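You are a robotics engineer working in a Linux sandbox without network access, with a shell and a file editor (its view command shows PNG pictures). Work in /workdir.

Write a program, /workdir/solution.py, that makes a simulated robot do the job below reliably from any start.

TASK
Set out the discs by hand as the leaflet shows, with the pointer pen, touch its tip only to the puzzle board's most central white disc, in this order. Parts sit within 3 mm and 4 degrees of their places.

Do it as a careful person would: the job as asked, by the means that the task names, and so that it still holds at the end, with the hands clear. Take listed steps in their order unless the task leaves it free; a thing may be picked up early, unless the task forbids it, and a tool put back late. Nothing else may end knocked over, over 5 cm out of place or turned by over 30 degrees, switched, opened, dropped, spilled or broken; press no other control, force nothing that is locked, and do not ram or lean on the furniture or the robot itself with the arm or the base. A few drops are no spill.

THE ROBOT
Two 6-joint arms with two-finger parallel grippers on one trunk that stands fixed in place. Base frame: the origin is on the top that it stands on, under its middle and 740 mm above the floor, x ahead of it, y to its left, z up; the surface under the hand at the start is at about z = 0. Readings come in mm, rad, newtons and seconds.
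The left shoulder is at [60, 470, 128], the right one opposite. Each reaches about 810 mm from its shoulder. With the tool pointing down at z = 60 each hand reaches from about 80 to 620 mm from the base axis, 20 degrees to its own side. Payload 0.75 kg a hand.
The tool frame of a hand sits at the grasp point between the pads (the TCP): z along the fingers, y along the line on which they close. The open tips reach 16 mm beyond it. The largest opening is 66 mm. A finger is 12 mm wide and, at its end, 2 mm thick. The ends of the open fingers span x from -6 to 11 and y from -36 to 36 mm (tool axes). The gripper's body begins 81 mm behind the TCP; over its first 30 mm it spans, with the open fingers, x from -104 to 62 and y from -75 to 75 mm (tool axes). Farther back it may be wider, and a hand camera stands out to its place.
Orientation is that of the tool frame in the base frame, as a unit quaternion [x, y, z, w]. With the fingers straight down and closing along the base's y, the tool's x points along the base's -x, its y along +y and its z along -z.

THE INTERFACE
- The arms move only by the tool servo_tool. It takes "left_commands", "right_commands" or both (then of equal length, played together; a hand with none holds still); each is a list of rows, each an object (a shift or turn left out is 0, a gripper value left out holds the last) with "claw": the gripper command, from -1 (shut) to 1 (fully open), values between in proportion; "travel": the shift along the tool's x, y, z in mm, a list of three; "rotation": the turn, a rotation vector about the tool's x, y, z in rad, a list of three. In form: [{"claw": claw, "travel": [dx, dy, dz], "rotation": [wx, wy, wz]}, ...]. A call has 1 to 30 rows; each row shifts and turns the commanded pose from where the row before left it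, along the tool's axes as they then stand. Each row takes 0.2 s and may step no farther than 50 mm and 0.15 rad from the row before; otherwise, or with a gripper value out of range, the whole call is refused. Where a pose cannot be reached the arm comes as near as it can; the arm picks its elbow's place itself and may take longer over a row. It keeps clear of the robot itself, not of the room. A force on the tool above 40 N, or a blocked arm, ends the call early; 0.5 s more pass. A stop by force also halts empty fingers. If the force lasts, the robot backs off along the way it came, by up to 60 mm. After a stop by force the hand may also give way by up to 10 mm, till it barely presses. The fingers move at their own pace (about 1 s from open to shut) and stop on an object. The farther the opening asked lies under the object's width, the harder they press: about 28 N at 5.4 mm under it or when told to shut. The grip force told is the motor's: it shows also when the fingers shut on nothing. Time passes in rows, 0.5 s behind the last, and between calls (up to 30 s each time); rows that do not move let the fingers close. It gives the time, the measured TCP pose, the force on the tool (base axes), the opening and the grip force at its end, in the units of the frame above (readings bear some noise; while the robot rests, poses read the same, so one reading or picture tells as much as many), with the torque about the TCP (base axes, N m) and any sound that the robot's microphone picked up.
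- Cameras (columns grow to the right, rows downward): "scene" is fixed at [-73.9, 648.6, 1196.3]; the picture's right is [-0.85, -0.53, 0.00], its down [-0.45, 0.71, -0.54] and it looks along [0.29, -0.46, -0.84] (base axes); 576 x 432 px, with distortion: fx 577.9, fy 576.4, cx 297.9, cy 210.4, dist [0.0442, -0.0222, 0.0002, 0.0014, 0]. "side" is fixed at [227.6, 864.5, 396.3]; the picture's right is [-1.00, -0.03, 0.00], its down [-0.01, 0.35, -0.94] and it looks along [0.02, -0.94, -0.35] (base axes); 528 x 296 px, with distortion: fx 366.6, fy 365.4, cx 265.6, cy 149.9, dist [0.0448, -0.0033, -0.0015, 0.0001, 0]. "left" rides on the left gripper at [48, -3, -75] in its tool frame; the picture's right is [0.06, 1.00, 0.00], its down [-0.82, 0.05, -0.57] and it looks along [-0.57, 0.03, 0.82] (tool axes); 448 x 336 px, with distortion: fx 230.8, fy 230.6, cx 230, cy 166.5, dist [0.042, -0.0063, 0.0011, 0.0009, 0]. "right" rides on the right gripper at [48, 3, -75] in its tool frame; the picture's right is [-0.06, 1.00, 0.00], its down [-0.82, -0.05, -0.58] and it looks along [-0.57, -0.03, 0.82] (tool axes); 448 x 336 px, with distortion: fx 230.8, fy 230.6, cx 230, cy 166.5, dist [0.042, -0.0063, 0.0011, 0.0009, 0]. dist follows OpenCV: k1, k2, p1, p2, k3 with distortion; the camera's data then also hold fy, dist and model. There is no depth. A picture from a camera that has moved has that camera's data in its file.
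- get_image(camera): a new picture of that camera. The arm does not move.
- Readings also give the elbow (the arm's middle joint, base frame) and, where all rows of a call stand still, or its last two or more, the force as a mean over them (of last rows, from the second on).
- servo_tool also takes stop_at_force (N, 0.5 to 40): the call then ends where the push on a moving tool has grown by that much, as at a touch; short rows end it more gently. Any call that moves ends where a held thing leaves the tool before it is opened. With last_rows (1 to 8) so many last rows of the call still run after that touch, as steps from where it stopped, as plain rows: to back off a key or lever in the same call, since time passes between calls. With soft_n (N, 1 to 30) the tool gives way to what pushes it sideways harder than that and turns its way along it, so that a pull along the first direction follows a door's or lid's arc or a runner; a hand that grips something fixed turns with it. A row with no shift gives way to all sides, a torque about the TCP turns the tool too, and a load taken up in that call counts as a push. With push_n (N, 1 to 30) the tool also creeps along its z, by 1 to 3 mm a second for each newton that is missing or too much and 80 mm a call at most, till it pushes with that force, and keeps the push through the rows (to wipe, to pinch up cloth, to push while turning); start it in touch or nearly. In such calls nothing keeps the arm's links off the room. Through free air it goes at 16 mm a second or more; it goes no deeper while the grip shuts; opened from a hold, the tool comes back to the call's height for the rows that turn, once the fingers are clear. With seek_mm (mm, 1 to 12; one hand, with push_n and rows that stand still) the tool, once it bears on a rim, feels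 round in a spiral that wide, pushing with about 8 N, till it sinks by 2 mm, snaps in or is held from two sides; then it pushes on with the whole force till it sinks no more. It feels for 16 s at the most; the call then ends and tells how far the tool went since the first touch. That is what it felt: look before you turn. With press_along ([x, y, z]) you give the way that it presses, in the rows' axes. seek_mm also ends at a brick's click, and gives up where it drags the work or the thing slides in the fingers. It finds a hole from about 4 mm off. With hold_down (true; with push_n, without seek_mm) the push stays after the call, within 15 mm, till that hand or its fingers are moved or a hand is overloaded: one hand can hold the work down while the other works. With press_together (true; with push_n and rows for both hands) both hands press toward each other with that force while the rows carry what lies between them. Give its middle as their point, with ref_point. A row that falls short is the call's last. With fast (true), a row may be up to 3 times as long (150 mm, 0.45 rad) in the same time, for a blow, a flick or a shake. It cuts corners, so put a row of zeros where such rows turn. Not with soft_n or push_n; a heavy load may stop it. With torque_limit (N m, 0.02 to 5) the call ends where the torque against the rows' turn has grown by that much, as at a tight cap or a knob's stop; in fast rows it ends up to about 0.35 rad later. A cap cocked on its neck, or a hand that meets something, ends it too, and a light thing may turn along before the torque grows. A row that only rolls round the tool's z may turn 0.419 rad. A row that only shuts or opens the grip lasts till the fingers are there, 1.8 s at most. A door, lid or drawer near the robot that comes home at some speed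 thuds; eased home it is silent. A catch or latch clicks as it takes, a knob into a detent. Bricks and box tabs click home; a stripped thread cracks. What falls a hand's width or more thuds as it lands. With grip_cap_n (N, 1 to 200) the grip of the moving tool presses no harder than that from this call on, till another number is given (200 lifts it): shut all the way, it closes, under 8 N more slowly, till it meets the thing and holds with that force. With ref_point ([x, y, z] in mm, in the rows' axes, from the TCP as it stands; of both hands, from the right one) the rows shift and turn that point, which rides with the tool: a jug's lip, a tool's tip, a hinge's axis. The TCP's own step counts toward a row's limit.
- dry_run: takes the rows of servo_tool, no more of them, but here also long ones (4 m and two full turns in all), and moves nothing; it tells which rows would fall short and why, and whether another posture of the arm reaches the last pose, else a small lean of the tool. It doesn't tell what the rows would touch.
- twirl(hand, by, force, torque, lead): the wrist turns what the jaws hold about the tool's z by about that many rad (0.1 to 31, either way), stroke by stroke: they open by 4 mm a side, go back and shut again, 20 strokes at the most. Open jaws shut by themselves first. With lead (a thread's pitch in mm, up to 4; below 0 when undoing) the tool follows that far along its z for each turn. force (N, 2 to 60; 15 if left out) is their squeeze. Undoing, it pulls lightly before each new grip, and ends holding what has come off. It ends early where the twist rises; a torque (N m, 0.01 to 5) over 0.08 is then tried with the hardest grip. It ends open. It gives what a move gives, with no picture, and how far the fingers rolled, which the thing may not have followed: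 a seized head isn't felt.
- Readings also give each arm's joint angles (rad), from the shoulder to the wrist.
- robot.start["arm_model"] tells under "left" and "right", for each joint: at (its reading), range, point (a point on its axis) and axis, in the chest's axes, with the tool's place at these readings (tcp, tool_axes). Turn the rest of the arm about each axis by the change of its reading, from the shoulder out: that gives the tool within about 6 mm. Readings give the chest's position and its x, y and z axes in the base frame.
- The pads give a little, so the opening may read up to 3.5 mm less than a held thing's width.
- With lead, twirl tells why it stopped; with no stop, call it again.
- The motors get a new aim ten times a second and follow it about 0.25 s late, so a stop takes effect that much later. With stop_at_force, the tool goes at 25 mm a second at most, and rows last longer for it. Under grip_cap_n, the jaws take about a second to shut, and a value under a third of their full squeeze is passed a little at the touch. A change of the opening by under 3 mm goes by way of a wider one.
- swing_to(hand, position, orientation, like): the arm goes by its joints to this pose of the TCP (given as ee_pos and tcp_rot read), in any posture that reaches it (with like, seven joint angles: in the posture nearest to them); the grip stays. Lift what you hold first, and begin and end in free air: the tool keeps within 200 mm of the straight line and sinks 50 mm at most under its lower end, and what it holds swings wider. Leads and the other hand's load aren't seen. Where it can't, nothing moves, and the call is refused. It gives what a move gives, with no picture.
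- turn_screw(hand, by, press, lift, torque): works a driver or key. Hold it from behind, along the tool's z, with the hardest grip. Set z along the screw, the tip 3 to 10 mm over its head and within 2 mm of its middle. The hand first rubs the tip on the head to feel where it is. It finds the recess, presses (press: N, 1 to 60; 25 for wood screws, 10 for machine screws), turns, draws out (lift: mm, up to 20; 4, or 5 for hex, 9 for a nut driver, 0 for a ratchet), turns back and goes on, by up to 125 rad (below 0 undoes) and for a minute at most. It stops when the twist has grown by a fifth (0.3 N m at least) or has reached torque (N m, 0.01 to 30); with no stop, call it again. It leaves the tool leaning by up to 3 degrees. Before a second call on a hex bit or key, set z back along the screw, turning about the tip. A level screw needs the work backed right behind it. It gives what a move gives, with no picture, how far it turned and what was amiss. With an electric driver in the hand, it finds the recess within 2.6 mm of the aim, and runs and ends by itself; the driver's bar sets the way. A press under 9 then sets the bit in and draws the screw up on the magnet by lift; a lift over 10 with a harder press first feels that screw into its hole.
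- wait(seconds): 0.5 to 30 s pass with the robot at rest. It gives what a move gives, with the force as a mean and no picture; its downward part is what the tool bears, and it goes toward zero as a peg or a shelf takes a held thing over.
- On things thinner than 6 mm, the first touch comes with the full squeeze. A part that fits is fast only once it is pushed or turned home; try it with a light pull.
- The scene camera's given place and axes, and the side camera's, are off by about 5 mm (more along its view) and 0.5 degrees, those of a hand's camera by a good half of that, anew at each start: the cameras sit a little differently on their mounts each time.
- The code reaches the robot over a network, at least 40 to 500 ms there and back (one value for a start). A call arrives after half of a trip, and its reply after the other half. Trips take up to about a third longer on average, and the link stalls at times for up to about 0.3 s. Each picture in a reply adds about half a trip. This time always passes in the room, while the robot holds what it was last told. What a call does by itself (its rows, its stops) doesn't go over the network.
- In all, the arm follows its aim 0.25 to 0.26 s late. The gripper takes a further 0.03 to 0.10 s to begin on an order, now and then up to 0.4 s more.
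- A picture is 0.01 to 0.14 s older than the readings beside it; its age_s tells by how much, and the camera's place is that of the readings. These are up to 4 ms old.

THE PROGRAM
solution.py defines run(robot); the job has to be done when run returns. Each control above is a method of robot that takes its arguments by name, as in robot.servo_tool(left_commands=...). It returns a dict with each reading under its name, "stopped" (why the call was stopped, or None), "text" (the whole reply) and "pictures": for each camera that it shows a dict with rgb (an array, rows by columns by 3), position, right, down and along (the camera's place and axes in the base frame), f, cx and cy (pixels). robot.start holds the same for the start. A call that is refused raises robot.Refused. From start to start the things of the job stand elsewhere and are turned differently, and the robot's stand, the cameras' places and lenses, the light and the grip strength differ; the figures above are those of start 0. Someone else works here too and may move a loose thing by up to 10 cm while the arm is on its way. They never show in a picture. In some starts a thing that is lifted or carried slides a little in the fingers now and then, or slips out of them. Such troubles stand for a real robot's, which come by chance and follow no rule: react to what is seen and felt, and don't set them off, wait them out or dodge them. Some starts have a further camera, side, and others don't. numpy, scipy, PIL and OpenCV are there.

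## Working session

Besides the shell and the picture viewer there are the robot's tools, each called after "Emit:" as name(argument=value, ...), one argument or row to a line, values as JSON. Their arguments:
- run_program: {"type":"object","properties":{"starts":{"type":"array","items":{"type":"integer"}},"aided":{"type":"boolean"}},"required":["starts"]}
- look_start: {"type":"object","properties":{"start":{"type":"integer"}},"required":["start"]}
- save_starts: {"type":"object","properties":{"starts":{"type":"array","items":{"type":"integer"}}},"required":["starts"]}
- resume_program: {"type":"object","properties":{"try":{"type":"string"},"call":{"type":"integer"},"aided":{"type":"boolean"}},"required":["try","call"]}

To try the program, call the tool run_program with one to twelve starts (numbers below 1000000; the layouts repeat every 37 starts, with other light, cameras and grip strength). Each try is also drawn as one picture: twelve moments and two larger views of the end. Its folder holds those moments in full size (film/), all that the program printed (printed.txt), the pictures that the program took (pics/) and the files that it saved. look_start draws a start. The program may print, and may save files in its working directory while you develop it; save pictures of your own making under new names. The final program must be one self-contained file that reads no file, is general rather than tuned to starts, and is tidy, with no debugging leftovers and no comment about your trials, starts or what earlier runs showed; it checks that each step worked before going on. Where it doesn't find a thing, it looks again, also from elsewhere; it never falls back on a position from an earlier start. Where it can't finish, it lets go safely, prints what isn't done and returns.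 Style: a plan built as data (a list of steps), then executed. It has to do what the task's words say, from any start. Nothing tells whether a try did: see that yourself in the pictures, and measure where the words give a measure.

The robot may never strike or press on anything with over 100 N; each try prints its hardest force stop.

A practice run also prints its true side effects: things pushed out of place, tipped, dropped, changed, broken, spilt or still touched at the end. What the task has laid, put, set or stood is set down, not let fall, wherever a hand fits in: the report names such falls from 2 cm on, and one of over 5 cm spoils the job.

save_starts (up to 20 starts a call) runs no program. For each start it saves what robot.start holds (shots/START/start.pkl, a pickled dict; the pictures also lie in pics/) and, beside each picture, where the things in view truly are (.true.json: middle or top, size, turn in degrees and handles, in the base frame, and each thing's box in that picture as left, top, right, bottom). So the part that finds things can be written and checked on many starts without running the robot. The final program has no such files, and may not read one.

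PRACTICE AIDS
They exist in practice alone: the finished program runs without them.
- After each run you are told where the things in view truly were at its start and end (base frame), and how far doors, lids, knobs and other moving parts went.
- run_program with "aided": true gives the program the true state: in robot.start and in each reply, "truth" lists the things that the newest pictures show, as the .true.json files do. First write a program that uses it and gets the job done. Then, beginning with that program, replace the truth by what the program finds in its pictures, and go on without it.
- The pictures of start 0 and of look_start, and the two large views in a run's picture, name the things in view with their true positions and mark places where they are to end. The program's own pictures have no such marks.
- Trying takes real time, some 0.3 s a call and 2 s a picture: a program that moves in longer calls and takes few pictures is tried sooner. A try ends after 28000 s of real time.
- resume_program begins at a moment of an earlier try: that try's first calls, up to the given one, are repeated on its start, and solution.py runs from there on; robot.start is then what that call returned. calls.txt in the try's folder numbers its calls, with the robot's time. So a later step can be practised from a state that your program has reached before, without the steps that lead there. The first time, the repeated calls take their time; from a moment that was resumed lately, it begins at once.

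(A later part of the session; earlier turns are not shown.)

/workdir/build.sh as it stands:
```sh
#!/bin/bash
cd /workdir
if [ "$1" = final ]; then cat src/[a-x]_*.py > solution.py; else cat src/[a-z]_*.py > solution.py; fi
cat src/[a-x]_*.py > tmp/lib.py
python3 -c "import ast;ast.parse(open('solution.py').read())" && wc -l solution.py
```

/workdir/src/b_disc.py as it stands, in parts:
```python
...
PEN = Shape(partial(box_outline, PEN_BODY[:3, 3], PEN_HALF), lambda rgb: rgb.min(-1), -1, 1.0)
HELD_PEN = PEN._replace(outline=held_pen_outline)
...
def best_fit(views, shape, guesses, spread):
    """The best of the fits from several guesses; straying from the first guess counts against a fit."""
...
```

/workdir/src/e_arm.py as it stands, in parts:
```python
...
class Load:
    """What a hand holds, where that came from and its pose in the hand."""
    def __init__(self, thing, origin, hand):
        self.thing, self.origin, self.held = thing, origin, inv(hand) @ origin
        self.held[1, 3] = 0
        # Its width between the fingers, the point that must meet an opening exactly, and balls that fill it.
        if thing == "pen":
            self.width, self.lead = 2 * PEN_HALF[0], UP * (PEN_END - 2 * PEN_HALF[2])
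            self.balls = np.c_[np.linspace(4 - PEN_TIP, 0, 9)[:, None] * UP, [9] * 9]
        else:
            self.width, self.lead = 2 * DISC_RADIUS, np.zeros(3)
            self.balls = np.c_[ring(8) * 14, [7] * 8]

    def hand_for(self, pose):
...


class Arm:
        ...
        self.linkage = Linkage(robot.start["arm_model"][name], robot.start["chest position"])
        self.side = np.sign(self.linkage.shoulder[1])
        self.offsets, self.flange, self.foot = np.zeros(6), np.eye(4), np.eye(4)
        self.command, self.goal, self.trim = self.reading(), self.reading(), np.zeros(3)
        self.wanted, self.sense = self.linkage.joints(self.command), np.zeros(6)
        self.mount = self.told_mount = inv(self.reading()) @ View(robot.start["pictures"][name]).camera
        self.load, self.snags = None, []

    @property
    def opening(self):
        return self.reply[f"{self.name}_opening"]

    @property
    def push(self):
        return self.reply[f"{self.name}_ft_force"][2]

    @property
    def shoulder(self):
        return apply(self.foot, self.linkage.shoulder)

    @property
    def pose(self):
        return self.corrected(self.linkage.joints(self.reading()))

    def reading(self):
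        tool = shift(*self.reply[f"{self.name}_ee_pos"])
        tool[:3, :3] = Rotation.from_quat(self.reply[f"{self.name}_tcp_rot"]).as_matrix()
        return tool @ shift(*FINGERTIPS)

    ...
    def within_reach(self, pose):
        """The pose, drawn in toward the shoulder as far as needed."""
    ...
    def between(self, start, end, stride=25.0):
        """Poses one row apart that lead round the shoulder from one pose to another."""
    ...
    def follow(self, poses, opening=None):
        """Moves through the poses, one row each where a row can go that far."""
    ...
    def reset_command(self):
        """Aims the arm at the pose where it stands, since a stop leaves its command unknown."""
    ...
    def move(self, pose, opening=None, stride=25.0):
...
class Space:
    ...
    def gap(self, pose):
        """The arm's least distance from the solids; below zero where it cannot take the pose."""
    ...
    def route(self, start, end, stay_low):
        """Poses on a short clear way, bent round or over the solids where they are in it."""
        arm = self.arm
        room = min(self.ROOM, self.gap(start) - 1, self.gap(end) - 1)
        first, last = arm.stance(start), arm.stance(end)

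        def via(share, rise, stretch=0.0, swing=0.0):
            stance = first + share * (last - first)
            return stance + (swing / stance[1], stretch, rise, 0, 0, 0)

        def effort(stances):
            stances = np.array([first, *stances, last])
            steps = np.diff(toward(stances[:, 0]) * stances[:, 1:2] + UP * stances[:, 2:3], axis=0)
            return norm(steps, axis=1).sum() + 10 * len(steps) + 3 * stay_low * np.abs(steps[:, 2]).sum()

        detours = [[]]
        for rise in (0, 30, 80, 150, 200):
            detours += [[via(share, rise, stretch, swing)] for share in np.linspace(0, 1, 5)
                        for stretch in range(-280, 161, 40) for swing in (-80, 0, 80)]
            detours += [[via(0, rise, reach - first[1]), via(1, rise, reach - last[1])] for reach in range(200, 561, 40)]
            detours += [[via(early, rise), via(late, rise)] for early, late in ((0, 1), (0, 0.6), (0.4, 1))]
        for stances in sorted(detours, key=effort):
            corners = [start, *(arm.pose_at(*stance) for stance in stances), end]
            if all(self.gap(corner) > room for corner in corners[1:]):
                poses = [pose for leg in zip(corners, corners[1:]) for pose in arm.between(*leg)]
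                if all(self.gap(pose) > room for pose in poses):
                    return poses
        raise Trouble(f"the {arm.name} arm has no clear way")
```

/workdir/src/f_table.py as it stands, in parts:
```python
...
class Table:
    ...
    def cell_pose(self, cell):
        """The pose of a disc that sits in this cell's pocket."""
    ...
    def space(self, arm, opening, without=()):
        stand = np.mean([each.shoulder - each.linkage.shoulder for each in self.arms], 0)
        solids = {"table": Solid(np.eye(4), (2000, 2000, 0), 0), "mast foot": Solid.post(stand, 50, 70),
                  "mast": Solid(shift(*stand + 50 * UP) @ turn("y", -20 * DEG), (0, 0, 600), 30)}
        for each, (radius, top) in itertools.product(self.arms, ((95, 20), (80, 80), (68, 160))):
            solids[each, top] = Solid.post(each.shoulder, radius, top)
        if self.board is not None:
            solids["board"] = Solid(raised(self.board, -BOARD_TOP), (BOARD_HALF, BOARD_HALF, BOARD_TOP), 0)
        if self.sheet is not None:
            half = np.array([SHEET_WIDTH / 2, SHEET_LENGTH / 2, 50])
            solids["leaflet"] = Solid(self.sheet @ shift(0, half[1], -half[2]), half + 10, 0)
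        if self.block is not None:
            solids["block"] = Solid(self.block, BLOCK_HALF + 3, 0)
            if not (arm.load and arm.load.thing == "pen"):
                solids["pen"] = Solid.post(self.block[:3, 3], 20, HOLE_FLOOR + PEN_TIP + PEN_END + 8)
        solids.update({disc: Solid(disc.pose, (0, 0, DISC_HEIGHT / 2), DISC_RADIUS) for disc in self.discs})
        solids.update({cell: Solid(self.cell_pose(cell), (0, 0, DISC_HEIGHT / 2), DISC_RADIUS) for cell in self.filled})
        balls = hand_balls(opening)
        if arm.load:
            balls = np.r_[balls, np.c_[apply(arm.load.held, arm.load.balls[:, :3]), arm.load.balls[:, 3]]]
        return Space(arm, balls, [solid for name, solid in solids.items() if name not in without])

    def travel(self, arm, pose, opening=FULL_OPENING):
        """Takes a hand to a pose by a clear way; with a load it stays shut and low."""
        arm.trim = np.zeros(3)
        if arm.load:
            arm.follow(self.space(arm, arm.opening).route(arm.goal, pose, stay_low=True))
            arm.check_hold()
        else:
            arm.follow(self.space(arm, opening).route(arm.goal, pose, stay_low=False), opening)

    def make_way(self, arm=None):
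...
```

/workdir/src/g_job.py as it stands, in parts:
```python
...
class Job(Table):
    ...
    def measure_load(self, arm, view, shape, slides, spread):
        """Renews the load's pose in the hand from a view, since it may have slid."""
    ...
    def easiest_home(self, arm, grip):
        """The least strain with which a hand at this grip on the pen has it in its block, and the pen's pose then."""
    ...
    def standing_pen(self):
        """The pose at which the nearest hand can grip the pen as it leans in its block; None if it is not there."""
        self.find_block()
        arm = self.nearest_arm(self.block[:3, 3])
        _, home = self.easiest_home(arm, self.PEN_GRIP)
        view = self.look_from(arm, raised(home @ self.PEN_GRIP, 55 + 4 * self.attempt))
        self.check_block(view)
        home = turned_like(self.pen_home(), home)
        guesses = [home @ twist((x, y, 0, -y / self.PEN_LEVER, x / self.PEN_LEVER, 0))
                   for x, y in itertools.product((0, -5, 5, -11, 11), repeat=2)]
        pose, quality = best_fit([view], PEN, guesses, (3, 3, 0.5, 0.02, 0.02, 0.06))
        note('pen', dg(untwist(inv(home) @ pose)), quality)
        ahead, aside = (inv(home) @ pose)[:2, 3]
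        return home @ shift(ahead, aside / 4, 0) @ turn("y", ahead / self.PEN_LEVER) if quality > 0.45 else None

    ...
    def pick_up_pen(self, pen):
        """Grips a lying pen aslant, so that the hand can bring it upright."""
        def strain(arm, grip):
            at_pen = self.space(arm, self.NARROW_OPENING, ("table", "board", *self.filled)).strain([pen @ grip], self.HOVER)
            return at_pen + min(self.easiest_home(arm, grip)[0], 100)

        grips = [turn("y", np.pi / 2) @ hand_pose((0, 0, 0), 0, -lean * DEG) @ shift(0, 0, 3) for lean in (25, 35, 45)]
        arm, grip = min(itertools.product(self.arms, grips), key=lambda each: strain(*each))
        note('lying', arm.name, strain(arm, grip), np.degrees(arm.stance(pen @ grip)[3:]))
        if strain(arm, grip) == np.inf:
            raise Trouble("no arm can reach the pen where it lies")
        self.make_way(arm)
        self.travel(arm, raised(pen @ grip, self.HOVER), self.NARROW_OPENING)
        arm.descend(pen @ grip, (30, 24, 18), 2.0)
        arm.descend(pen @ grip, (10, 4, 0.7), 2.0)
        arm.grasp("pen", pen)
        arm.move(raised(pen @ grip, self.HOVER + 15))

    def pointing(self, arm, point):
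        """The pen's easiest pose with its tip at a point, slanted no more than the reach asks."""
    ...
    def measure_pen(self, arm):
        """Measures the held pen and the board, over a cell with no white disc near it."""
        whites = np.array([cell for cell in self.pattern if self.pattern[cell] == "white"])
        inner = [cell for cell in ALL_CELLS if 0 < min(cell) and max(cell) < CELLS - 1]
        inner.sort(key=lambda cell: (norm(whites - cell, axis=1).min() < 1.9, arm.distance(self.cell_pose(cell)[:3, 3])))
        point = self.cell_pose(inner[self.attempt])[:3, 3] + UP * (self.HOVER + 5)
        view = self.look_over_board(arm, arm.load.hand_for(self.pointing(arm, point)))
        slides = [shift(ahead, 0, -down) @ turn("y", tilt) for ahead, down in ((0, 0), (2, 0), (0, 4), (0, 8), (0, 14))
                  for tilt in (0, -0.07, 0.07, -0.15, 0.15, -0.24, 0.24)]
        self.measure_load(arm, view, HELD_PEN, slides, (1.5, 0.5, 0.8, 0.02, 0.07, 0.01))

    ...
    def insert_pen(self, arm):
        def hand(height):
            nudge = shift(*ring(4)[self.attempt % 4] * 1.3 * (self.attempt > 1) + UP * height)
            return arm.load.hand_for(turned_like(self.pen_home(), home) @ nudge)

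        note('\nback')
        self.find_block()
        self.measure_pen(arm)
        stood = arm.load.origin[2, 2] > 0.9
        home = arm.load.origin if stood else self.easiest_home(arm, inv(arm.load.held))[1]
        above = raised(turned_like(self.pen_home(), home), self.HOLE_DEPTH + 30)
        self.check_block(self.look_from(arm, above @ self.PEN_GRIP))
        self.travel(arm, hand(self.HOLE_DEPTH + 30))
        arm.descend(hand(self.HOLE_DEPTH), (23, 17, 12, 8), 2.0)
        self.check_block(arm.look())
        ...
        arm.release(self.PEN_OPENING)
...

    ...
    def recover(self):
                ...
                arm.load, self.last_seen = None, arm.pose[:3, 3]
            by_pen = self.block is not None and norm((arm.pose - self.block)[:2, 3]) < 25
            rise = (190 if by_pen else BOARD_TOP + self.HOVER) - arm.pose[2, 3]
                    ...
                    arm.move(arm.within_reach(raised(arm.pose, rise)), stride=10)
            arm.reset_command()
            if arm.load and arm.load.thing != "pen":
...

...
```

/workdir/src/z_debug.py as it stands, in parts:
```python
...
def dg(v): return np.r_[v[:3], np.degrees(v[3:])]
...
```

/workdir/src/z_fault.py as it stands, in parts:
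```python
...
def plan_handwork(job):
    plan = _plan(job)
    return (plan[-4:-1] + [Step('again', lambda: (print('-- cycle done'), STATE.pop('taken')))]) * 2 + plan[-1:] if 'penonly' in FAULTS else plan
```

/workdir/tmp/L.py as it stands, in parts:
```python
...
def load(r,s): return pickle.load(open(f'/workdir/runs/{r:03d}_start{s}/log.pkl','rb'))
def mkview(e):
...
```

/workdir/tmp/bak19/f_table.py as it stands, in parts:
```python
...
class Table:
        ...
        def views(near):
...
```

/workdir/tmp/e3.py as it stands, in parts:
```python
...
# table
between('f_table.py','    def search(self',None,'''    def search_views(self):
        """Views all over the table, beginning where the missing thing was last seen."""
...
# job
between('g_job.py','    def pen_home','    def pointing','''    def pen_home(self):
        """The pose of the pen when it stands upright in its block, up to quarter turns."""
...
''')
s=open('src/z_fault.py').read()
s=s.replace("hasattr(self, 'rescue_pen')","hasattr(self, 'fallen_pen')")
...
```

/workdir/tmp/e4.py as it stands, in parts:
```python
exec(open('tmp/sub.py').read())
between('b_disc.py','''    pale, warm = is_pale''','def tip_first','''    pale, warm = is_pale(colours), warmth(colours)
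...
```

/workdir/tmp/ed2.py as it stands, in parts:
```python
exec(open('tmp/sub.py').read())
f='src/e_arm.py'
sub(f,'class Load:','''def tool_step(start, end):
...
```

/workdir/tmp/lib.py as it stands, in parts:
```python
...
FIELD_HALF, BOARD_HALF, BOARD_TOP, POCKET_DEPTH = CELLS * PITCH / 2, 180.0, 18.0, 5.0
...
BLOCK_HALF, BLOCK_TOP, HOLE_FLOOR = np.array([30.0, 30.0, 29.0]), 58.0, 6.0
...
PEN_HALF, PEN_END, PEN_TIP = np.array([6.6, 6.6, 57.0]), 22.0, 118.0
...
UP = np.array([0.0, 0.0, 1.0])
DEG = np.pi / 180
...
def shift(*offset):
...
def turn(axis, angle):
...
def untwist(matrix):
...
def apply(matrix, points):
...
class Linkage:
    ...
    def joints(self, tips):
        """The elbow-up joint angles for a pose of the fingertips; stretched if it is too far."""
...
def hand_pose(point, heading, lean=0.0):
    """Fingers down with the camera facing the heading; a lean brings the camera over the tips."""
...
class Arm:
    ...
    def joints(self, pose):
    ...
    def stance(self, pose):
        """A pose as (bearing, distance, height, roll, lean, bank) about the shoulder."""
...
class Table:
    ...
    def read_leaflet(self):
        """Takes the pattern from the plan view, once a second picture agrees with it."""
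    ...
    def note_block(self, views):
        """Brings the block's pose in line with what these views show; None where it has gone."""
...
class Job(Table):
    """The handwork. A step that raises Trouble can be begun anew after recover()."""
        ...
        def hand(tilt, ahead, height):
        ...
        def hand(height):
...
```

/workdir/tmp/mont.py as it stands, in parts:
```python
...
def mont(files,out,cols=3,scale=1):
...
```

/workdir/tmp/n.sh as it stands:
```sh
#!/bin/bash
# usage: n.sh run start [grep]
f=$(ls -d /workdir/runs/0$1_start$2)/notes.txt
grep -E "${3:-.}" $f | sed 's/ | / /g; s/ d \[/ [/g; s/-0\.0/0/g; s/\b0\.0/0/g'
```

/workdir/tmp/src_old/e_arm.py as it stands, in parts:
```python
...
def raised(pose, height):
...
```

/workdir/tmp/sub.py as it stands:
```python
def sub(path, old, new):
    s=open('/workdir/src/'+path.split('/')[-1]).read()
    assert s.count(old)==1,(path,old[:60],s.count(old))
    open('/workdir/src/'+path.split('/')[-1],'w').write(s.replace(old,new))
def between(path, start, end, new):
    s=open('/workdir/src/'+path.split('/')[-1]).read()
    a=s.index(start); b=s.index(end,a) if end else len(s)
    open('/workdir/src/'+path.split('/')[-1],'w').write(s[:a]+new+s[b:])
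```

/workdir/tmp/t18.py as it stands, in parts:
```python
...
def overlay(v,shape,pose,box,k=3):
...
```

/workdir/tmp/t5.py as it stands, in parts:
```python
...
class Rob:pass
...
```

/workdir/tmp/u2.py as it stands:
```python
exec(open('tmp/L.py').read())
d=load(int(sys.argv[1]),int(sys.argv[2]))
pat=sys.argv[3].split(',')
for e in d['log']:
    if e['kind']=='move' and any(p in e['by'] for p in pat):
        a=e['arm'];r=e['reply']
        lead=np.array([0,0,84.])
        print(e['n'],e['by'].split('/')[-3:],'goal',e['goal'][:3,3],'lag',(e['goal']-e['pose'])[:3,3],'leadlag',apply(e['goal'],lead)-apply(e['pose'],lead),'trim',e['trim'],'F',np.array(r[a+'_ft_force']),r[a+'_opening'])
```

```bash
cd /workdir && for s in 1000 1001 1002 1004; do echo == $s; tmp/n.sh 21 $s | sed -E 's/(search [0-9]+ block None [0-9.]+ ){3,}/search... /g' | cut -c1-330 | head -9; done; python3 tmp/u2.py 21 1000 insert_pen,recover | cut -c1-170 | sed 's/leadlag[^]]*]//' | head -24
```

```text
== 1000
block None 00 block None 0.75 
pen block [-1.1 -1.2] 0.87 pen [-2.4 -4.3 0.1 1.5 -4.3 -0.9] 0.88 [-0.5 0 -1.1] [1.4 0.4 0.8] grip 11.80 
point board [0.2 -0.3 -0.2 0 -0.1 0] held [1.3 0.1 0.4 0.4 0.5] 0.88 slant 20.00 
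pen block [-0.5 0.1] 0.95 pen [-0.9 0.5 0.2 -3.0 0.9 0.3] 0.21 fallen [232.4 -62.4 23.4] [-30.8 -94.9 -7.0] 0.90 2 lying right 1.96 [4.8 -29.0 0] [0.9 2.0 2.1] [-1.1 -1.6 -0.7] [-0.1 -0.4 -2.5] grip 12.20 
point board [0.1 1.5 0.2 -0.1 0 0.1] held [3.8 -0.3 -5.3 -0.1 5.6] 0.77 slant 28.00 [0.6 -0.3 -0.2] [9.4 0.7] [6.5 0.4] [5.8 0.8] [4.9 0.1] [2.9 -0.9] [1.8 -0.6] [-0.8 0.1] [-3.7 -0.3] [-4.3 0.8] [-7.6 -0.4] [-8.1 0.2] [-11.6 -0.2] [-11.9 1.8] [-12.1 3.6] touch -12.07 
back board None held [0 0 -14.0 0.3 -0.2] 0.77 block [0.4 -0.3] 0.76 [-0.9 0.2 -1.8] [1.0 0 -0.8] [-0.3 0.4 -0.5] 
back board [0.3 0.9 0.1 0 -0.1 0.1] held [0.2 0 0 -0.3 -0.7] 0.77 block None 00 
back search... 
back search... 
== 1001
block None 00 block None 0.75 
pen block [0 -0.9] 0.62 pen [-2.4 -4.5 0.1 1.9 -3.8 -1.3] 0.87 [-0.2 0.6 2.4] [0 0 0.3] grip 11.90 
point board [0.1 0 0 0 0 0] held [0.5 0 0.1 -0.5 0] 0.78 slant 16.00 
pen block [-0.9 -0.4] 1.00 pen [-8.5 -6.8 0.2 2.9 -5.5 0.6] 0.45 fallen [352.7 139.8 -7.1] [-100.0 -0.3 2.3] 0.40 3 fallen [258.3 -147.8 23.2] [-94.0 -34.2 1.7] 0.78 3 lying right 1.59 [-42.4 -24.0 0] [0.4 0.4 -0.5] [-1.3 0.9 -0.1] grip 11.90 
point board [0.2 0.5 0.3 0 0 0.1] held [0.8 -0.1 -4.2 -0.8 0.1] 0.82 slant 24.00 
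point board None held [0.1 0 -0.2 0.4 3.3] 0.73 slant 20.00 
point 
point 
point 
== 1002
block None 00 block None 0.60 
pen block [-1.5 -0.4] 0.73 pen [-3.0 2.4 0.1 -0.3 -3.3 0.6] 0.74 [-0.3 1.1 0.5] [0.5 0.6 -0.3] grip 10.80 
point board [0 -0.1 0 0.1 0 0] held [0 -0.1 -0.1 -0.2 0.3] 0.87 slant 12.00 [-1.1 -0.4 0.9] [9.5 1.1] [7.7 1.0] [4.8 0.8] [3.2 -1.8] [2.8 0] [-0.7 -0.2] [-2.7 0.8] [-3.9 1.5] [-6.9 0.2] [-7.4 -0.1] [-9.3 1.2] [-11.9 1.2] [-13.5 1.4] [-14.6 1.9] [-15.1 9.1] touch -15.11 
back block [-0.5 -0.4] 0.66 pen [-6.3 -2.9 -0.1 0.1 -2.6 0.7] 0.26 
pen block [0 -0.6] 0.75 pen [2.3 -2.9 0.1 -0.5 3.1 0.9] 0.25 fallen [209.2 -67.4 22.5] [-39.5 -91.8 1.9] 0.88 3 lying right 1.13 [-2.3 -23.9 -0.2] [-1.1 1.3 0.8] [0.3 0.2 0.2] grip 10.80 
back board [0 0.3 -0.3 -0.1 0 0] held [4.0 -0.2 -9.0 -0.5 2.8] 0.90 block [-0.6 0.8] 0.62 [0.3 0 0] 
back 
back 
back 
== 1004
block None 00 block None 0.78 
pen block [-0.7 -0.2] 0.89 pen [-2.2 -4.0 0.1 1.7 -4.3 -0.3] 0.92 [0.1 0.5 2.2] [-0.2 -0.7 0.2] grip 12.00 
point 
pen block [-1.2 -0.7] 0.97 pen [-0.8 -2.2 0 -0.4 0.2 0.2] 0.20 fallen [348.2 -113.7 21.9] [-29.7 95.3 -6.1] 0.95 3 lying right 1.70 [-126.7 -28.5 0.1] [0.7 1.4 1.8] 
pen block [0 0.2] 0.95 pen [-14.2 -7.9 -0.5 3.2 -5.4 0.7] 0.33 fallen [348.4 -114.6 16.1] [-29.0 95.0 11.7] 1.00 3 lying right 3.68 [-126.9 -18.3 -0.2] [-2.2 0.2 -0.7] [-0.7 -0.1 -0.4] [0.1 0.8 -1.4] grip 11.70 
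point board [0.4 -0.5 -0.7 0 0 0] held [1.3 -0.1 -4.0 -0.2 -4.5] 0.92 slant 36.00 [0.7 -0.2 2.4] [9.6 0.3] [8.1 -0.5] [6.9 -0.3] [4.7 -0.1] [3.2 -0.3] [1.1 -0.6] [-0.7 -0.1] [-4.3 -0.4] [-5.2 0.1] [-7.6 0.4] [-10.0 -0.3] [-10.6 2.0] [-10.6 1.8] [-11.0 2.2] [-11.5 3.9] touch -11.51 
back board [-0.2 -0.1 -0.6 0.3 0 0] held [0.6 -0.1 -13.8 0 0.2] 0.94 block [-0.1 0.1] 0.60 [0.4 0.4 -0.4] [0.5 0.3 0] [0 0.2 -0.1] [6.6 1.2] [4.1 0] [0.7 -0.4] [-1.6 1.1] [-1.7 3.7] floor -1.73 block [0.1 -0.3] 0.91 pen [5.2 1.7 0 0.3 -1.0 -0.2] 0.81 
pen block [0 0] 0.91 pen [5.2 1.6 0 0.3 -0.9 0.1] 0.79 [0.4 -0.1 1.9] [0 0.1 0] grip 10.80 
point board [-0.2 0.6 1.1 -0.3 0 0.1] held [2.7 0 -3.5 0.5 0.3] 0.81 slant 24.00 [0.1 0.3 0.5] [10.4 -0.8] [8.2 -0.5] [6.2 -0.9] [3.9 -0.3] [1.8 -0.4] [-0.2 -0.4] [-1.5 -0.6] [-4.2 -0.9] [-6.0 -0.2] [-8.3 -0.4] [-10.3 -1.0] [-13.4 -2.5] [-14.7 2.1] [-14.8 5.5] touch -14.76 
163 ['look_over_board', 'travel', 'travel'] goal [228.9   2.1 168. ] lag [ 1.3  0.2 14.7]  trim [0. 0. 0.] F [ 5.9  5.9 -1.2] 11.8
178 ['look_over_board', 'travel', 'travel'] goal [227.5   2.1 167.9] lag [ 2.2  1.4 14.9]  trim [0. 0. 0.] F [ 5.6  5.7 -1.1] 11.8
181 ['look_from', 'travel', 'travel'] goal [ 475.5 -246.4  198. ] lag [ 1.5  2.8 11.6]  trim [0. 0. 0.] F [-5.3 -3.  -2.6] 11.8
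184 ['insert_pen', 'travel', 'travel'] goal [ 476.3 -242.2  209.3] lag [ 2.6  0.7 10.8]  trim [0. 0. 0.] F [1.1 0.5 2. ] 11.8
185 ['return_pen', 'insert_pen', 'descend'] goal [ 476.3 -242.2  202.3] lag [1.4 0.5 9.5]  trim [0. 0. 0.] F [1.7 0.1 1.2] 11.8
186 ['return_pen', 'insert_pen', 'descend'] goal [ 476.3 -242.2  196.3] lag [-0.   0.7  5.9]  trim [3.3 0.9 7.5] F [-2.9 -0.8  0.3] 11.8
187 ['return_pen', 'insert_pen', 'descend'] goal [ 476.3 -242.2  191.3] lag [-3.8 -0.6  1.2]  trim [ 5.9  1.9 12.2] F [-3.8 -0.9 -1.3] 11.8
188 ['return_pen', 'insert_pen', 'descend'] goal [ 476.3 -242.2  187.3] lag [-4.1 -0.6 -1.7]  trim [ 5.4  1.9 13. ] F [-0.7 -0.2  0.6] 11.8
191 ['return_pen', 'insert_pen', 'descend'] goal [ 476.3 -242.2  177.3] lag [-3.5 -0.6 -2.1]  trim [ 4.6  2.1 11.6] F [1.5 0.3 1.8] 11.8
192 ['return_pen', 'insert_pen', 'descend'] goal [ 476.3 -242.2  171.3] lag [-3.1 -0.6  0.6]  trim [3.9 2.3 9.8] F [ 0.5 -0.1  1.9] 11.8
193 ['return_pen', 'insert_pen', 'descend'] goal [ 476.3 -242.2  165.3] lag [-2.5 -0.8 -0.6]  trim [ 3.7  2.4 10.2] F [ 0.4 -0.5  1.3] 11.8
194 ['return_pen', 'insert_pen', 'descend'] goal [ 476.3 -242.2  160.3] lag [-1.6 -0.7 -0.7]  trim [3.8 2.3 9.7] F [1.  0.2 1.9] 11.8
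195 ['return_pen', 'insert_pen', 'descend'] goal [ 476.3 -242.2  177.3] lag [-1.2 -0.8  3.6]  trim [4.6 2.3 9. ] F [ 0.2  0.1 -3.6] 11.8
196 ['return_pen', 'insert_pen', 'descend'] goal [ 476.3 -242.2  171.3] lag [-2.2 -1.2  0.4]  trim [4.6 2.3 9. ] F [ 1.3 -0.2  1.8] 11.8
197 ['return_pen', 'insert_pen', 'descend'] goal [ 476.3 -242.2  165.3] lag [-2.6 -0.9  0.4]  trim [4.5 1.7 9.4] F [0.5 0.  1.9] 11.8
198 ['return_pen', 'insert_pen', 'descend'] goal [ 476.3 -242.2  160.3] lag [-2.7 -0.5 -0.4]  trim [4.4 1.5 9.6] F [ 0.6 -0.3  1.7] 11.8
199 ['return_pen', 'insert_pen', 'descend'] goal [ 476.3 -242.2  154.3] lag [-1.8 -0.5  0.5]  trim [4.2 1.8 9.2] F [1.1 0.  1.8] 11.8
200 ['return_pen', 'insert_pen', 'descend'] goal [ 476.3 -242.2  149.3] lag [-3.7 -1.1 -2. ]  trim [4.8 2.  9.6] F [-0.1 -0.4  3.8] 11.8
201 ['return_pen', 'insert_pen', 'descend'] goal [ 476.3 -242.2  144.3] lag [-4.  -1.2 -6.9]  trim [3.8 1.2 7.9] F [-0.3 -1.4  9.7] 11.8
203 ['recover', 'recover'] goal [ 480.3 -241.   190. ] lag [-1.7  1.2  4.7]  trim [3.8 1.2 7.9] F [ 0.3  0.1 -3.5] 11.8
205 ['look_over_board', 'travel', 'travel'] goal [278.1  -6.2 181.7] lag [ 3.1  0.8 13.2]  trim [0. 0. 0.] F [-5.1 -3.9 -0.7] 11.8
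209 ['look_from', 'travel', 'travel'] goal [ 475.1 -245.8  198. ] lag [ 2.3  1.9 10.7]  trim [0. 0. 0.] F [-6.6 -2.7 -3.3] 11.8
477 ['look_over_board', 'travel', 'travel'] goal [371.5 -28.2 177.7] lag [ 0.5  3.1 17.1]  trim [0. 0. 0.] F [ 6.9  3.8 -1.2] 11.8
481 ['look_from', 'travel', 'travel'] goal [ 387.5 -121.9  198. ] lag [ 1.9 -0.5  9.5]  trim [0. 0. 0.] F [-4.6 -4.9 -2.6] 11.8
```

View /workdir/runs/021_start1000/film.png

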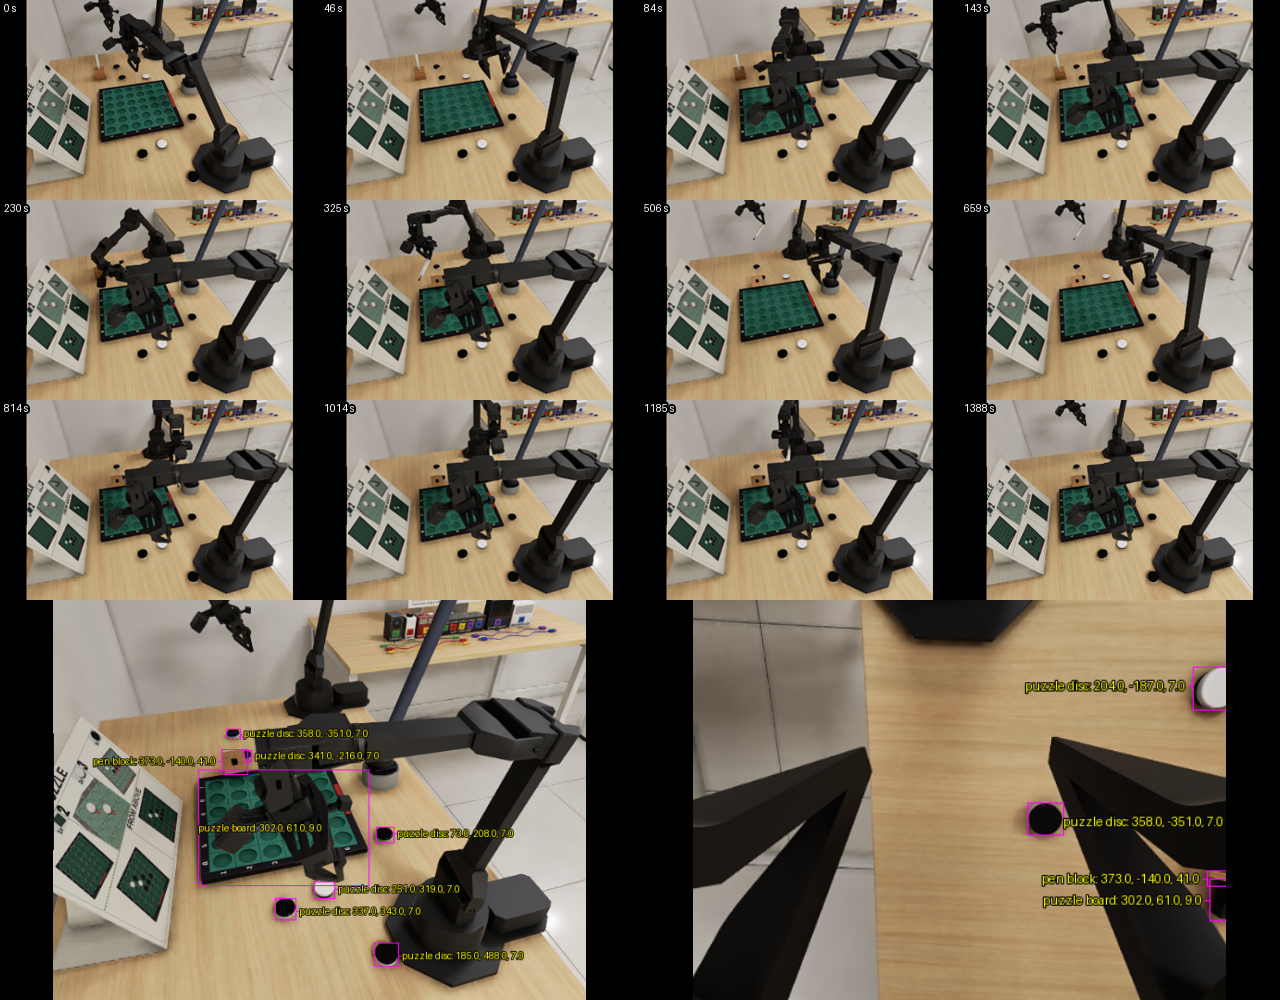

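```bash
cd /workdir && cat > tmp/u8.py <<'EOF'
__name__='x'
exec(open('tmp/t5.py').read())
def rejob(r,s):
    d=load(r,s);rb=Rob();rb.start=d['start'];job=Job(rb);job.board=d['board']
    for a in job.arms:
        for k,v in d['arms'][a.name].items(): setattr(a,k,v)
        a.goal=[e for e in d['log'] if e['kind']=='move' and e['arm']==a.name][-1]['goal']
    job.views=[mkview(e) for e in d['log'] if e['kind']=='look'][:30];job.read_leaflet()
    job.note_block(job.views[8:15]+job.views[23:30])
    return d,job
if len(sys.argv)>1 and sys.argv[1]=='a':
  for s in (1001,1002):
    d,job=rejob(21,s);arm=job.arms[1]
    print(np.degrees(arm.linkage.limits).T)
    last=None
    for e in [e for e in d['log'] if e['kind']=='move' and e['arm']=='right'][-26:]:
        by=e['by'].split('/')[-4:]
        if by!=last: print(e['n'],by,e['goal'][:3,3],np.degrees(arm.stance(e['goal'])[3:]),np.degrees(arm.joints(e['goal'])))
        last=by
EOF
python3 tmp/u8.py a
```

```text
[[-175.   -92.8   11.5 -175.    11.5 -175. ]
 [ 175.    81.2  166.8  175.   126.   175. ]]
188 ['give_up', 'put_back', 'descend'] [ 223.5 -160.5   92.9] [-41.9 -26.9  -1.2] [ 76.8   7.4 111.5 -32.1  51.5  71.6]
194 ['give_up', 'put_back', 'touch_down'] [ 223.5 -160.5   78.9] [-41.9 -26.9  -1.2] [ 76.8   8.9 113.  -33.4  49.   73.5]
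213 ['give_up', 'put_back'] [ 223.5 -160.5   56.9] [-41.9 -26.9  -1.2] [ 76.8  11.4 115.  -35.8  45.2  76.9]
214 ['give_up', 'make_way', 'travel', 'travel'] [ 267.  -463.4  240. ] [ 0. 20. -0.] [  6.2  -2.2  90.8  -2.3 113.3  -0.9]
[[-175.   -92.8   11.5 -175.    11.5 -175. ]
 [ 175.    81.2  166.8  175.   126.   175. ]]
194 ['recover', 'recover'] [ 354.5 -258.3  190. ] [136.5  59.7  14.6] [ 66.7  10.5 107.3 -63.1  77.5 -74.1]
200 ['give_up', 'recover', 'recover'] [ 349.6 -260.7  190. ] [139.4  57.6  19.1] [ 66.9  10.7 106.2 -60.9  79.5 -77.3]
202 ['give_up', 'put_back', 'travel', 'travel'] [ 192.2 -106.6   93.7] [ -1.5 -25.3  -0.6] [ 70.2   7.5 111.   -3.3  36.2   4.6]
203 ['give_up', 'put_back', 'descend'] [ 192.2 -106.6   88.7] [ -1.5 -25.3  -0.6] [ 70.2   8.  111.6  -3.4  35.2   4.7]
206 ['give_up', 'put_back', 'touch_down'] [ 192.2 -106.6   74.7] [ -1.5 -25.3  -0.6] [ 70.2   9.4 113.   -3.7  32.4   5. ]
224 ['give_up', 'put_back'] [ 192.2 -106.6   56.7] [ -1.5 -25.3  -0.6] [ 70.2  11.5 114.6  -4.1  28.7   5.5]
225 ['give_up', 'make_way', 'travel', 'travel'] [ 260.9 -457.   240. ] [ 0. 20. -0.] [  5.1  -2.5  91.4   0.  110.9  -0.4]
```

```bash
cd /workdir && sed -i 's/\[-26:\]/[-62:-22]/' tmp/u8.py && python3 tmp/u8.py a | grep -v give_up | cut -c1-190;  python3 tmp/u2.py 21 1002 insert_pen,recover | cut -c1-190 | sed 's/leadlag[^]]*]//' | tail -12
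```

```text
[[-175.   -92.8   11.5 -175.    11.5 -175. ]
 [ 175.    81.2  166.8  175.   126.   175. ]]
92 ['<genexpr>', 'look_from', 'travel', 'travel'] [  23.1 -284.8  225. ] [-0. 24.  0.] [101.2  -1.5  94.1  -2.3 113.3  -0.8]
95 ['standing_pen', 'look_from', 'travel', 'travel'] [ 423.2 -283.8  171. ] [-32.4  -3.    0. ] [30.3 21.2 74.1 -3.8 84.  32.4]
99 ['take_pen', 'take_pen', 'draw_pen', 'descend'] [ 421.  -285.7  162. ] [-30.5  -4.4   0. ] [30.6 20.  77.5 -4.5 80.6 31. ]
108 ['take_pen', 'take_pen', 'draw_pen'] [ 419.1 -285.7  193. ] [-30.6  -4.4  -0. ] [30.7 19.2 72.6 -4.5 86.3 30.9]
109 ['measure_pen', 'look_over_board', 'travel', 'travel'] [ 317.6 -128.4  170.2] [ 0.1 -2.8 -0.7] [55.3 25.7 67.9 -3.  85.5 -0.4]
112 ['point_at', 'travel'] [ 334.8 -111.1  170.7] [ 0.1 -6.  -0.7] [54.8 28.1 64.3 -2.9 83.4 -0.5]
117 ['standing_pen', 'look_from', 'travel', 'travel'] [ 423.2 -284.7  175. ] [-30.5  -3.    0. ] [30.2 21.  73.5 -3.8 84.7 30.4]
120 ['<genexpr>', 'look_from', 'travel', 'travel'] [313.8 -87.6 190. ] [0. 8. 0.] [ 58.3  42.8  37.7  -2.3 109.4  -0.8]
123 ['look_from', 'make_way', 'travel', 'travel'] [ 267.  -463.4  240. ] [ 0. 20. -0.] [  6.2  -2.2  90.8  -2.3 113.3  -0.9]
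131 ['<genexpr>', 'look_from', 'travel', 'travel'] [ 412.5 -173.4  190. ] [-0.  8. -0.] [ 42.3  42.8  37.7  -2.3 109.4  -0.8]
143 ['take_pen', 'pick_up_pen', 'travel', 'travel'] [ 226.6 -159.3   57. ] [-42.4 -24.    0. ] [ 74.5  11.7 113.5 -30.5  45.1  71.2]
144 ['take_pen', 'take_pen', 'pick_up_pen', 'descend'] [ 226.6 -159.3   51. ] [-42.4 -24.    0. ] [ 74.5  12.4 114.  -31.2  44.   72.1]
151 ['point_at', 'take_pen', 'take_pen', 'pick_up_pen'] [ 226.6 -159.3   72. ] [-42.4 -24.    0. ] [ 74.5  10.  112.2 -29.1  47.8  69.2]
152 ['measure_pen', 'look_over_board', 'travel', 'travel'] [ 369.5 -127.8  176.3] [-89.3  65.6  -0.1] [ 27.3  47.2  57.3  57.3 106.3  65.7]
160 ['<genexpr>', 'look_from', 'travel', 'travel'] [ 400.8 -237.   180. ] [-0. 10. -0.] [ 36.8  32.1  57.1  -2.3 102.6  -0.8]
172 ['measure_pen', 'look_over_board', 'travel', 'travel'] [310.4 -81.2 179.8] [-78.6  65.1  11.8] [ 36.1  45.7  59.2  58.1 104.2  60.9]
[[-175.   -92.8   11.5 -175.    11.5 -175. ]
 [ 175.    81.2  166.8  175.   126.   175. ]]
125 ['point_at', 'touch_down'] [260.6  21.3 128. ] [ -0.2 -14.8   0.6] [67.1 38.  58.5  0.3 68.7 -0.5]
132 ['point_at'] [260.6  21.3 154.9] [ -0.2 -14.8   0.6] [67.2 37.6 54.   0.3 73.6 -0.5]
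133 ['insert_pen', 'measure_pen', 'look_over_board', 'travel'] [241.7   8.7 154.9] [ -0.2 -12.8   0.6] [68.5 35.  57.8  0.3 74.4 -0.5]
138 ['standing_pen', 'look_from', 'travel', 'travel'] [ 351.5 -254.6  175. ] [34. -3.  0.] [ 35.9  12.6  84.6   1.6  80.1 -35.1]
144 ['look_from', 'make_way', 'travel', 'travel'] [ 260.9 -457.   240. ] [ 0. 20. -0.] [  5.1  -2.5  91.4   0.  110.9  -0.4]
149 ['<genexpr>', 'look_from', 'travel', 'travel'] [214.5 -59.3 143. ] [-0.6 27.  -0. ] [ 68.7  54.8  30.2   0.  122.1   0.1]
155 ['take_pen', 'pick_up_pen', 'travel', 'travel'] [195.8 -98.4  56.4] [ -2.3 -23.9  -0.2] [ 70.   13.6 111.5  -3.5  31.1   5.5]
156 ['take_pen', 'take_pen', 'pick_up_pen', 'descend'] [195.8 -98.4  50.4] [ -2.3 -23.9  -0.2] [ 70.   14.3 112.   -3.6  29.9   5.6]
163 ['return_pen', 'take_pen', 'take_pen', 'pick_up_pen'] [195.8 -98.4  71.4] [ -2.3 -23.9  -0.2] [ 70.   11.9 110.2  -3.2  34.1   5.2]
164 ['measure_pen', 'look_over_board', 'travel', 'travel'] [210.7 -63.4 177.4] [-89.4  66.4   0.6] [ 44.6  41.   68.6  58.9 102.6  61.4]
168 ['insert_pen', 'look_from', 'travel', 'travel'] [ 349.9 -256.1  198. ] [124.1  -3.    0. ] [  35.5   13.8   78.7    2.6   88.8 -125.5]
171 ['return_pen', 'insert_pen', 'travel', 'travel'] [ 356.3 -258.   213.7] [126.3  63.6   1.5] [ 67.2   6.6 108.8 -66.9  76.1 -69.7]
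172 ['return_pen', 'insert_pen', 'descend'] [ 356.3 -258.   206.7] [126.3  63.6   1.5] [ 67.2   7.2 109.6 -67.2  75.6 -68.4]
182 ['recover', 'recover'] [ 359.9 -255.2  190. ] [128.7  63.9   4. ] [ 66.9   9.8 110.5 -68.3  74.5 -66.2]
174 ['return_pen', 'insert_pen', 'descend'] goal [ 356.3 -258.   195.7] lag [-1.5 -2.   0.2]  trim [2.6 2.3 7.7] F [-0.1  0.   1.6] 10.8
175 ['return_pen', 'insert_pen', 'descend'] goal [ 356.3 -258.   191.7] lag [-1.6 -2.1  0.1]  trim [3.  2.3 7.8] F [-1.  -0.3  2.1] 10.8
178 ['return_pen', 'insert_pen', 'descend'] goal [ 356.3 -258.   181.7] lag [-1.7 -1.7  0.1]  trim [3.2 2.3 7.7] F [ 0.2 -0.1  1.7] 10.8
179 ['return_pen', 'insert_pen', 'descend'] goal [ 356.3 -258.   175.7] lag [-2.5 -2.2 -1.2]  trim [3.5 2.5 7.7] F [-1.9  0.4  4.4] 10.8
180 ['return_pen', 'insert_pen', 'descend'] goal [ 356.3 -258.   169.7] lag [-3.6 -2.8 -6.9]  trim [2.8 2.5 6.7] F [-1.2  0.9 11.2] 10.8
182 ['recover', 'recover'] goal [ 359.9 -255.2  190. ] lag [-0.9 -1.8  1.8]  trim [2.8 2.5 6.7] F [-0.3 -0.6 -3.1] 10.8
185 ['recover', 'recover'] goal [ 361.1 -254.1  190. ] lag [1.5 1.  8.2]  trim [0. 0. 0.] F [-1.8 -3.8 -1. ] 10.8
188 ['recover', 'recover'] goal [ 359.2 -255.3  190. ] lag [1.5 0.5 9.4]  trim [0. 0. 0.] F [-0.6  0.1 -3.2] 10.8
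191 ['recover', 'recover'] goal [ 356.9 -256.7  190. ] lag [ 1.4  1.6 10.9]  trim [0. 0. 0.] F [ 0.8 -1.6 -3.3] 10.8
194 ['recover', 'recover'] goal [ 354.5 -258.3  190. ] lag [1.9 1.3 7.6]  trim [0. 0. 0.] F [ 0.6  0.3 -3.4] 10.8
197 ['recover', 'recover'] goal [ 351.8 -259.5  190. ] lag [1.6 1.4 9.1]  trim [0. 0. 0.] F [ 0.1 -2.7 -0.7] 10.8
200 ['give_up', 'recover', 'recover'] goal [ 349.6 -260.7  190. ] lag [1.2 1.  9.5]  trim [0. 0. 0.] F [-1.3 -3.  -1.2] 10.8
```

```bash
cd /workdir && cat > tmp/u9.py <<'EOF'
__name__='x'
exec(open('tmp/t18.py').read())
ims=[]
slides = [shift(ahead, 0, -down) @ turn("y", tilt) for ahead, down in ((0, 0), (2, 0), (0, 4), (0, 8), (0, 14)) for tilt in (0, -0.07, 0.07, -0.15, 0.15, -0.24, 0.24)]
for s in (1002,1000):
    d=load(21,s);L=d['log']
    i=[i for i,e in enumerate(L) if 'pick_up_pen' in e.get('by','')][0]
    es=[e for e in L[i:] if e['kind']=='look']
    grip=turn("y", np.pi / 2) @ hand_pose((0, 0, 0), 0, -25 * DEG) @ shift(0, 0, 3)
    v=mkview(es[0]);g=v.hand@inv(grip)
    pose,q=best_fit([v],HELD_PEN,[g@x for x in slides],(1.5, 0.5, 0.8, 0.02, 0.07, 0.01))
    print(dg(untwist(inv(g)@pose)),q)
    e2=[e for e in es if e['by'].endswith('insert_pen')][0];w=mkview(e2)
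    box=(150,110,310,336)
    ims+=[overlay(v,PEN,g,box,2),overlay(v,PEN,pose,box,2),overlay(w,PEN,w.hand@inv(v.hand)@pose,box,2)]
mont(ims,'tmp/a.png',6)
EOF
python3 tmp/u9.py
```

```text
[ 3.9 -0.2 -8.9 -0.7  1.5 -0. ] 0.896551724137931
[ 0.9 -0.2 -4.4 -0.   4.5  0. ] 0.7714285714285715
```

View /workdir/tmp/a.png

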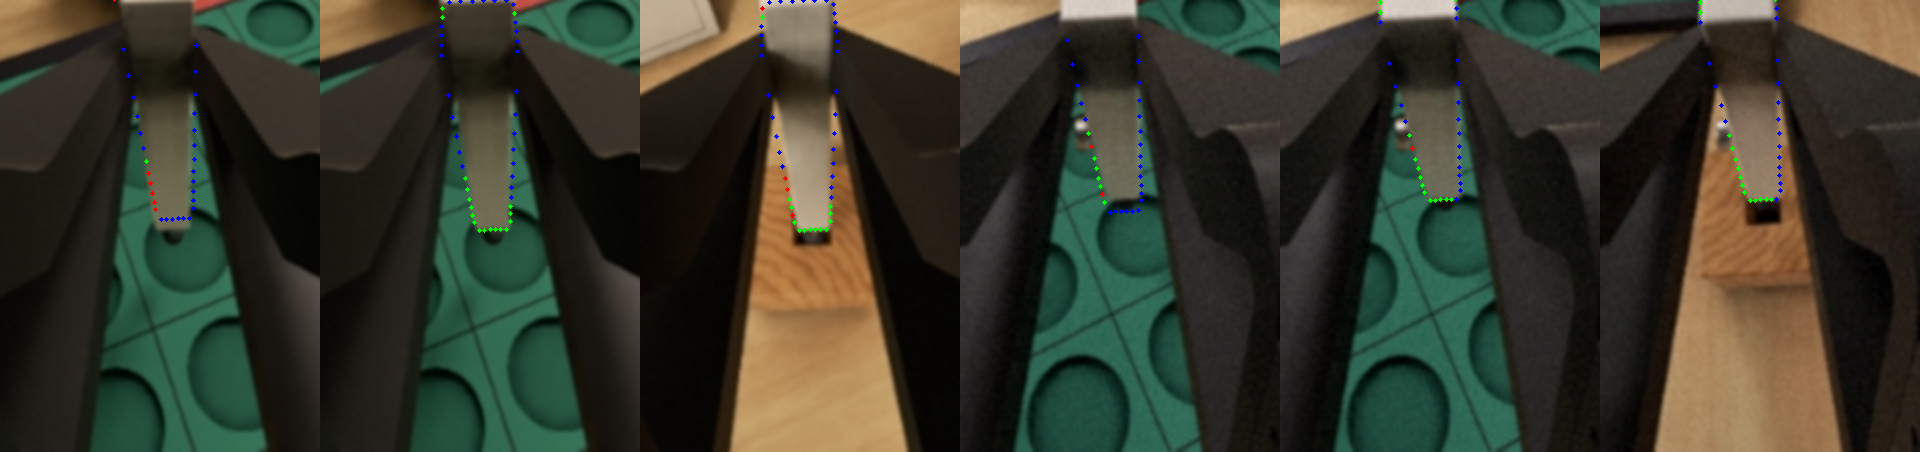

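```bash
cd /workdir && cat runs/01[579]_*/notes.txt | grep -oE "pen \[[^]]*\] [0-9.]+" | awk '{print $NF}' | sort -n | head -12 | tr '\n' ' '; cat > tmp/e5.py <<'EOF'
exec(open('tmp/sub.py').read())
sub('e_arm.py','''        self.held[1, 3] = 0
''','''        self.held[1, 3] = 0
        self.was_upright = origin[2, 2] > 0.9
''')
sub('e_arm.py','''    def reading(self):''','''    @property
    def tip(self):
        """The point that reaches farthest down: the tip of a held pen, else the fingertips."""
        pen = self.load and self.load.thing == "pen"
        return apply(self.pose @ self.load.held, -PEN_TIP * UP) if pen else self.pose[:3, 3]

    def reading(self):''')
sub('e_arm.py','''        room = min(self.ROOM, self.gap(start) - 1, self.gap(end) - 1)
''','''        room = min([self.ROOM] + [gap - 1 for gap in map(self.gap, (start, end)) if gap > -np.inf])
''')
sub('e_arm.py','''(0.4, 1))]
''','''(0.4, 1))]
            detours += [[np.r_[via(share, rise)[:4], 0, 0] for share in (0, 1)]]
''')
sub('f_table.py','''        arm.trim = np.zeros(3)
        if arm.load:
            arm.follow''','''        if arm.load:
            arm.trim = UP * max(arm.trim[2], 0)
            arm.follow''')
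sub('f_table.py','''        else:
            arm.follow(self.space(arm, opening)''','''        else:
            arm.trim = np.zeros(3)
            arm.follow(self.space(arm, opening)''')
between('g_job.py','''            by_pen = ''','''            arm.reset_command()''','''            clear = BOARD_TOP + self.HOVER
            if self.block is not None and norm((arm.tip - self.block[:3, 3])[:2]) < 45:
                clear = 45 + (BLOCK_TOP if arm.load else HOLE_FLOOR + PEN_TIP + PEN_END)
            with suppress(Trouble):
                if arm.tip[2] < clear:
                    arm.move(arm.within_reach(raised(arm.pose, clear - arm.tip[2])), stride=10)
''')
between('g_job.py','''        slides = [shift(ahead, 0, -down)''','''        self.measure_load(arm, view, HELD_PEN''','''        shifts = [(0, 0, 0), (2, 0, 0)] + [(0, 0, -7), (0, 0, -14)] * int(arm.load.was_upright)
        slides = [shift(*each) @ turn("y", tilt) for each in shifts for tilt in (0, -0.07, 0.07, -0.15, 0.15, -0.24, 0.24)]
''')
sub('g_job.py','''        stood = arm.load.origin[2, 2] > 0.9
        home = arm.load.origin if stood else''','''        home = arm.load.origin if arm.load.was_upright else''')
sub('g_job.py','return at_pen + min(self.easiest_home(arm, grip)[0], 100)','return at_pen + min(self.easiest_home(arm, grip)[0], 100) + 20 * grip[2, 2]')
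sub('g_job.py','for lean in (25, 35, 45)]','for lean in range(22, 51, 7)]')
sub('g_job.py','if quality > 0.45 else None','if quality > 0.47 else None')
s=open('src/z_fault.py').read()
s=s.replace("return (plan[-4:-1]","return plan[1:2] + (plan[-4:-1]").replace("            arm.trim = np.zeros(3)\n","")
open('src/z_fault.py','w').write(s)
EOF
python3 tmp/e5.py && ./build.sh && cat > tmp/u10.py <<'EOF'
exec(open('tmp/u8.py').read())
d,job=rejob(21,1001);arm=job.arms[1];job.pattern={(1,1):'white',(2,2):'white'}
grip=turn("y", np.pi / 2) @ hand_pose((0, 0, 0), 0, -25 * DEG) @ shift(0, 0, 3)
arm.load=Load('pen',turn('y',-np.pi/2),turn('y',-np.pi/2)@grip)
start=[e for e in d['log'] if e['n']==172][0]['goal']
pen=job.pointing(arm,job.cell_pose((2,2))[:3,3]+UP*6.5);end=raised(arm.load.hand_for(pen),41)
sp=job.space(arm,12);print(sp.gap(start),sp.gap(end),np.degrees(arm.stance(end)[3:]),len(sp.route(start,end,True)),arm.tip)
EOF
python3 tmp/u10.py
```

```text
0.43 0.59 0.61 0.63 0.66 0.66 0.71 0.71 0.71 0.71 0.72 0.75 1861 solution.py
40.870256469691455 43.65904127505843 [-49.2  55.9  46.5] 8 [ 482.9 -455.   198.6]
```

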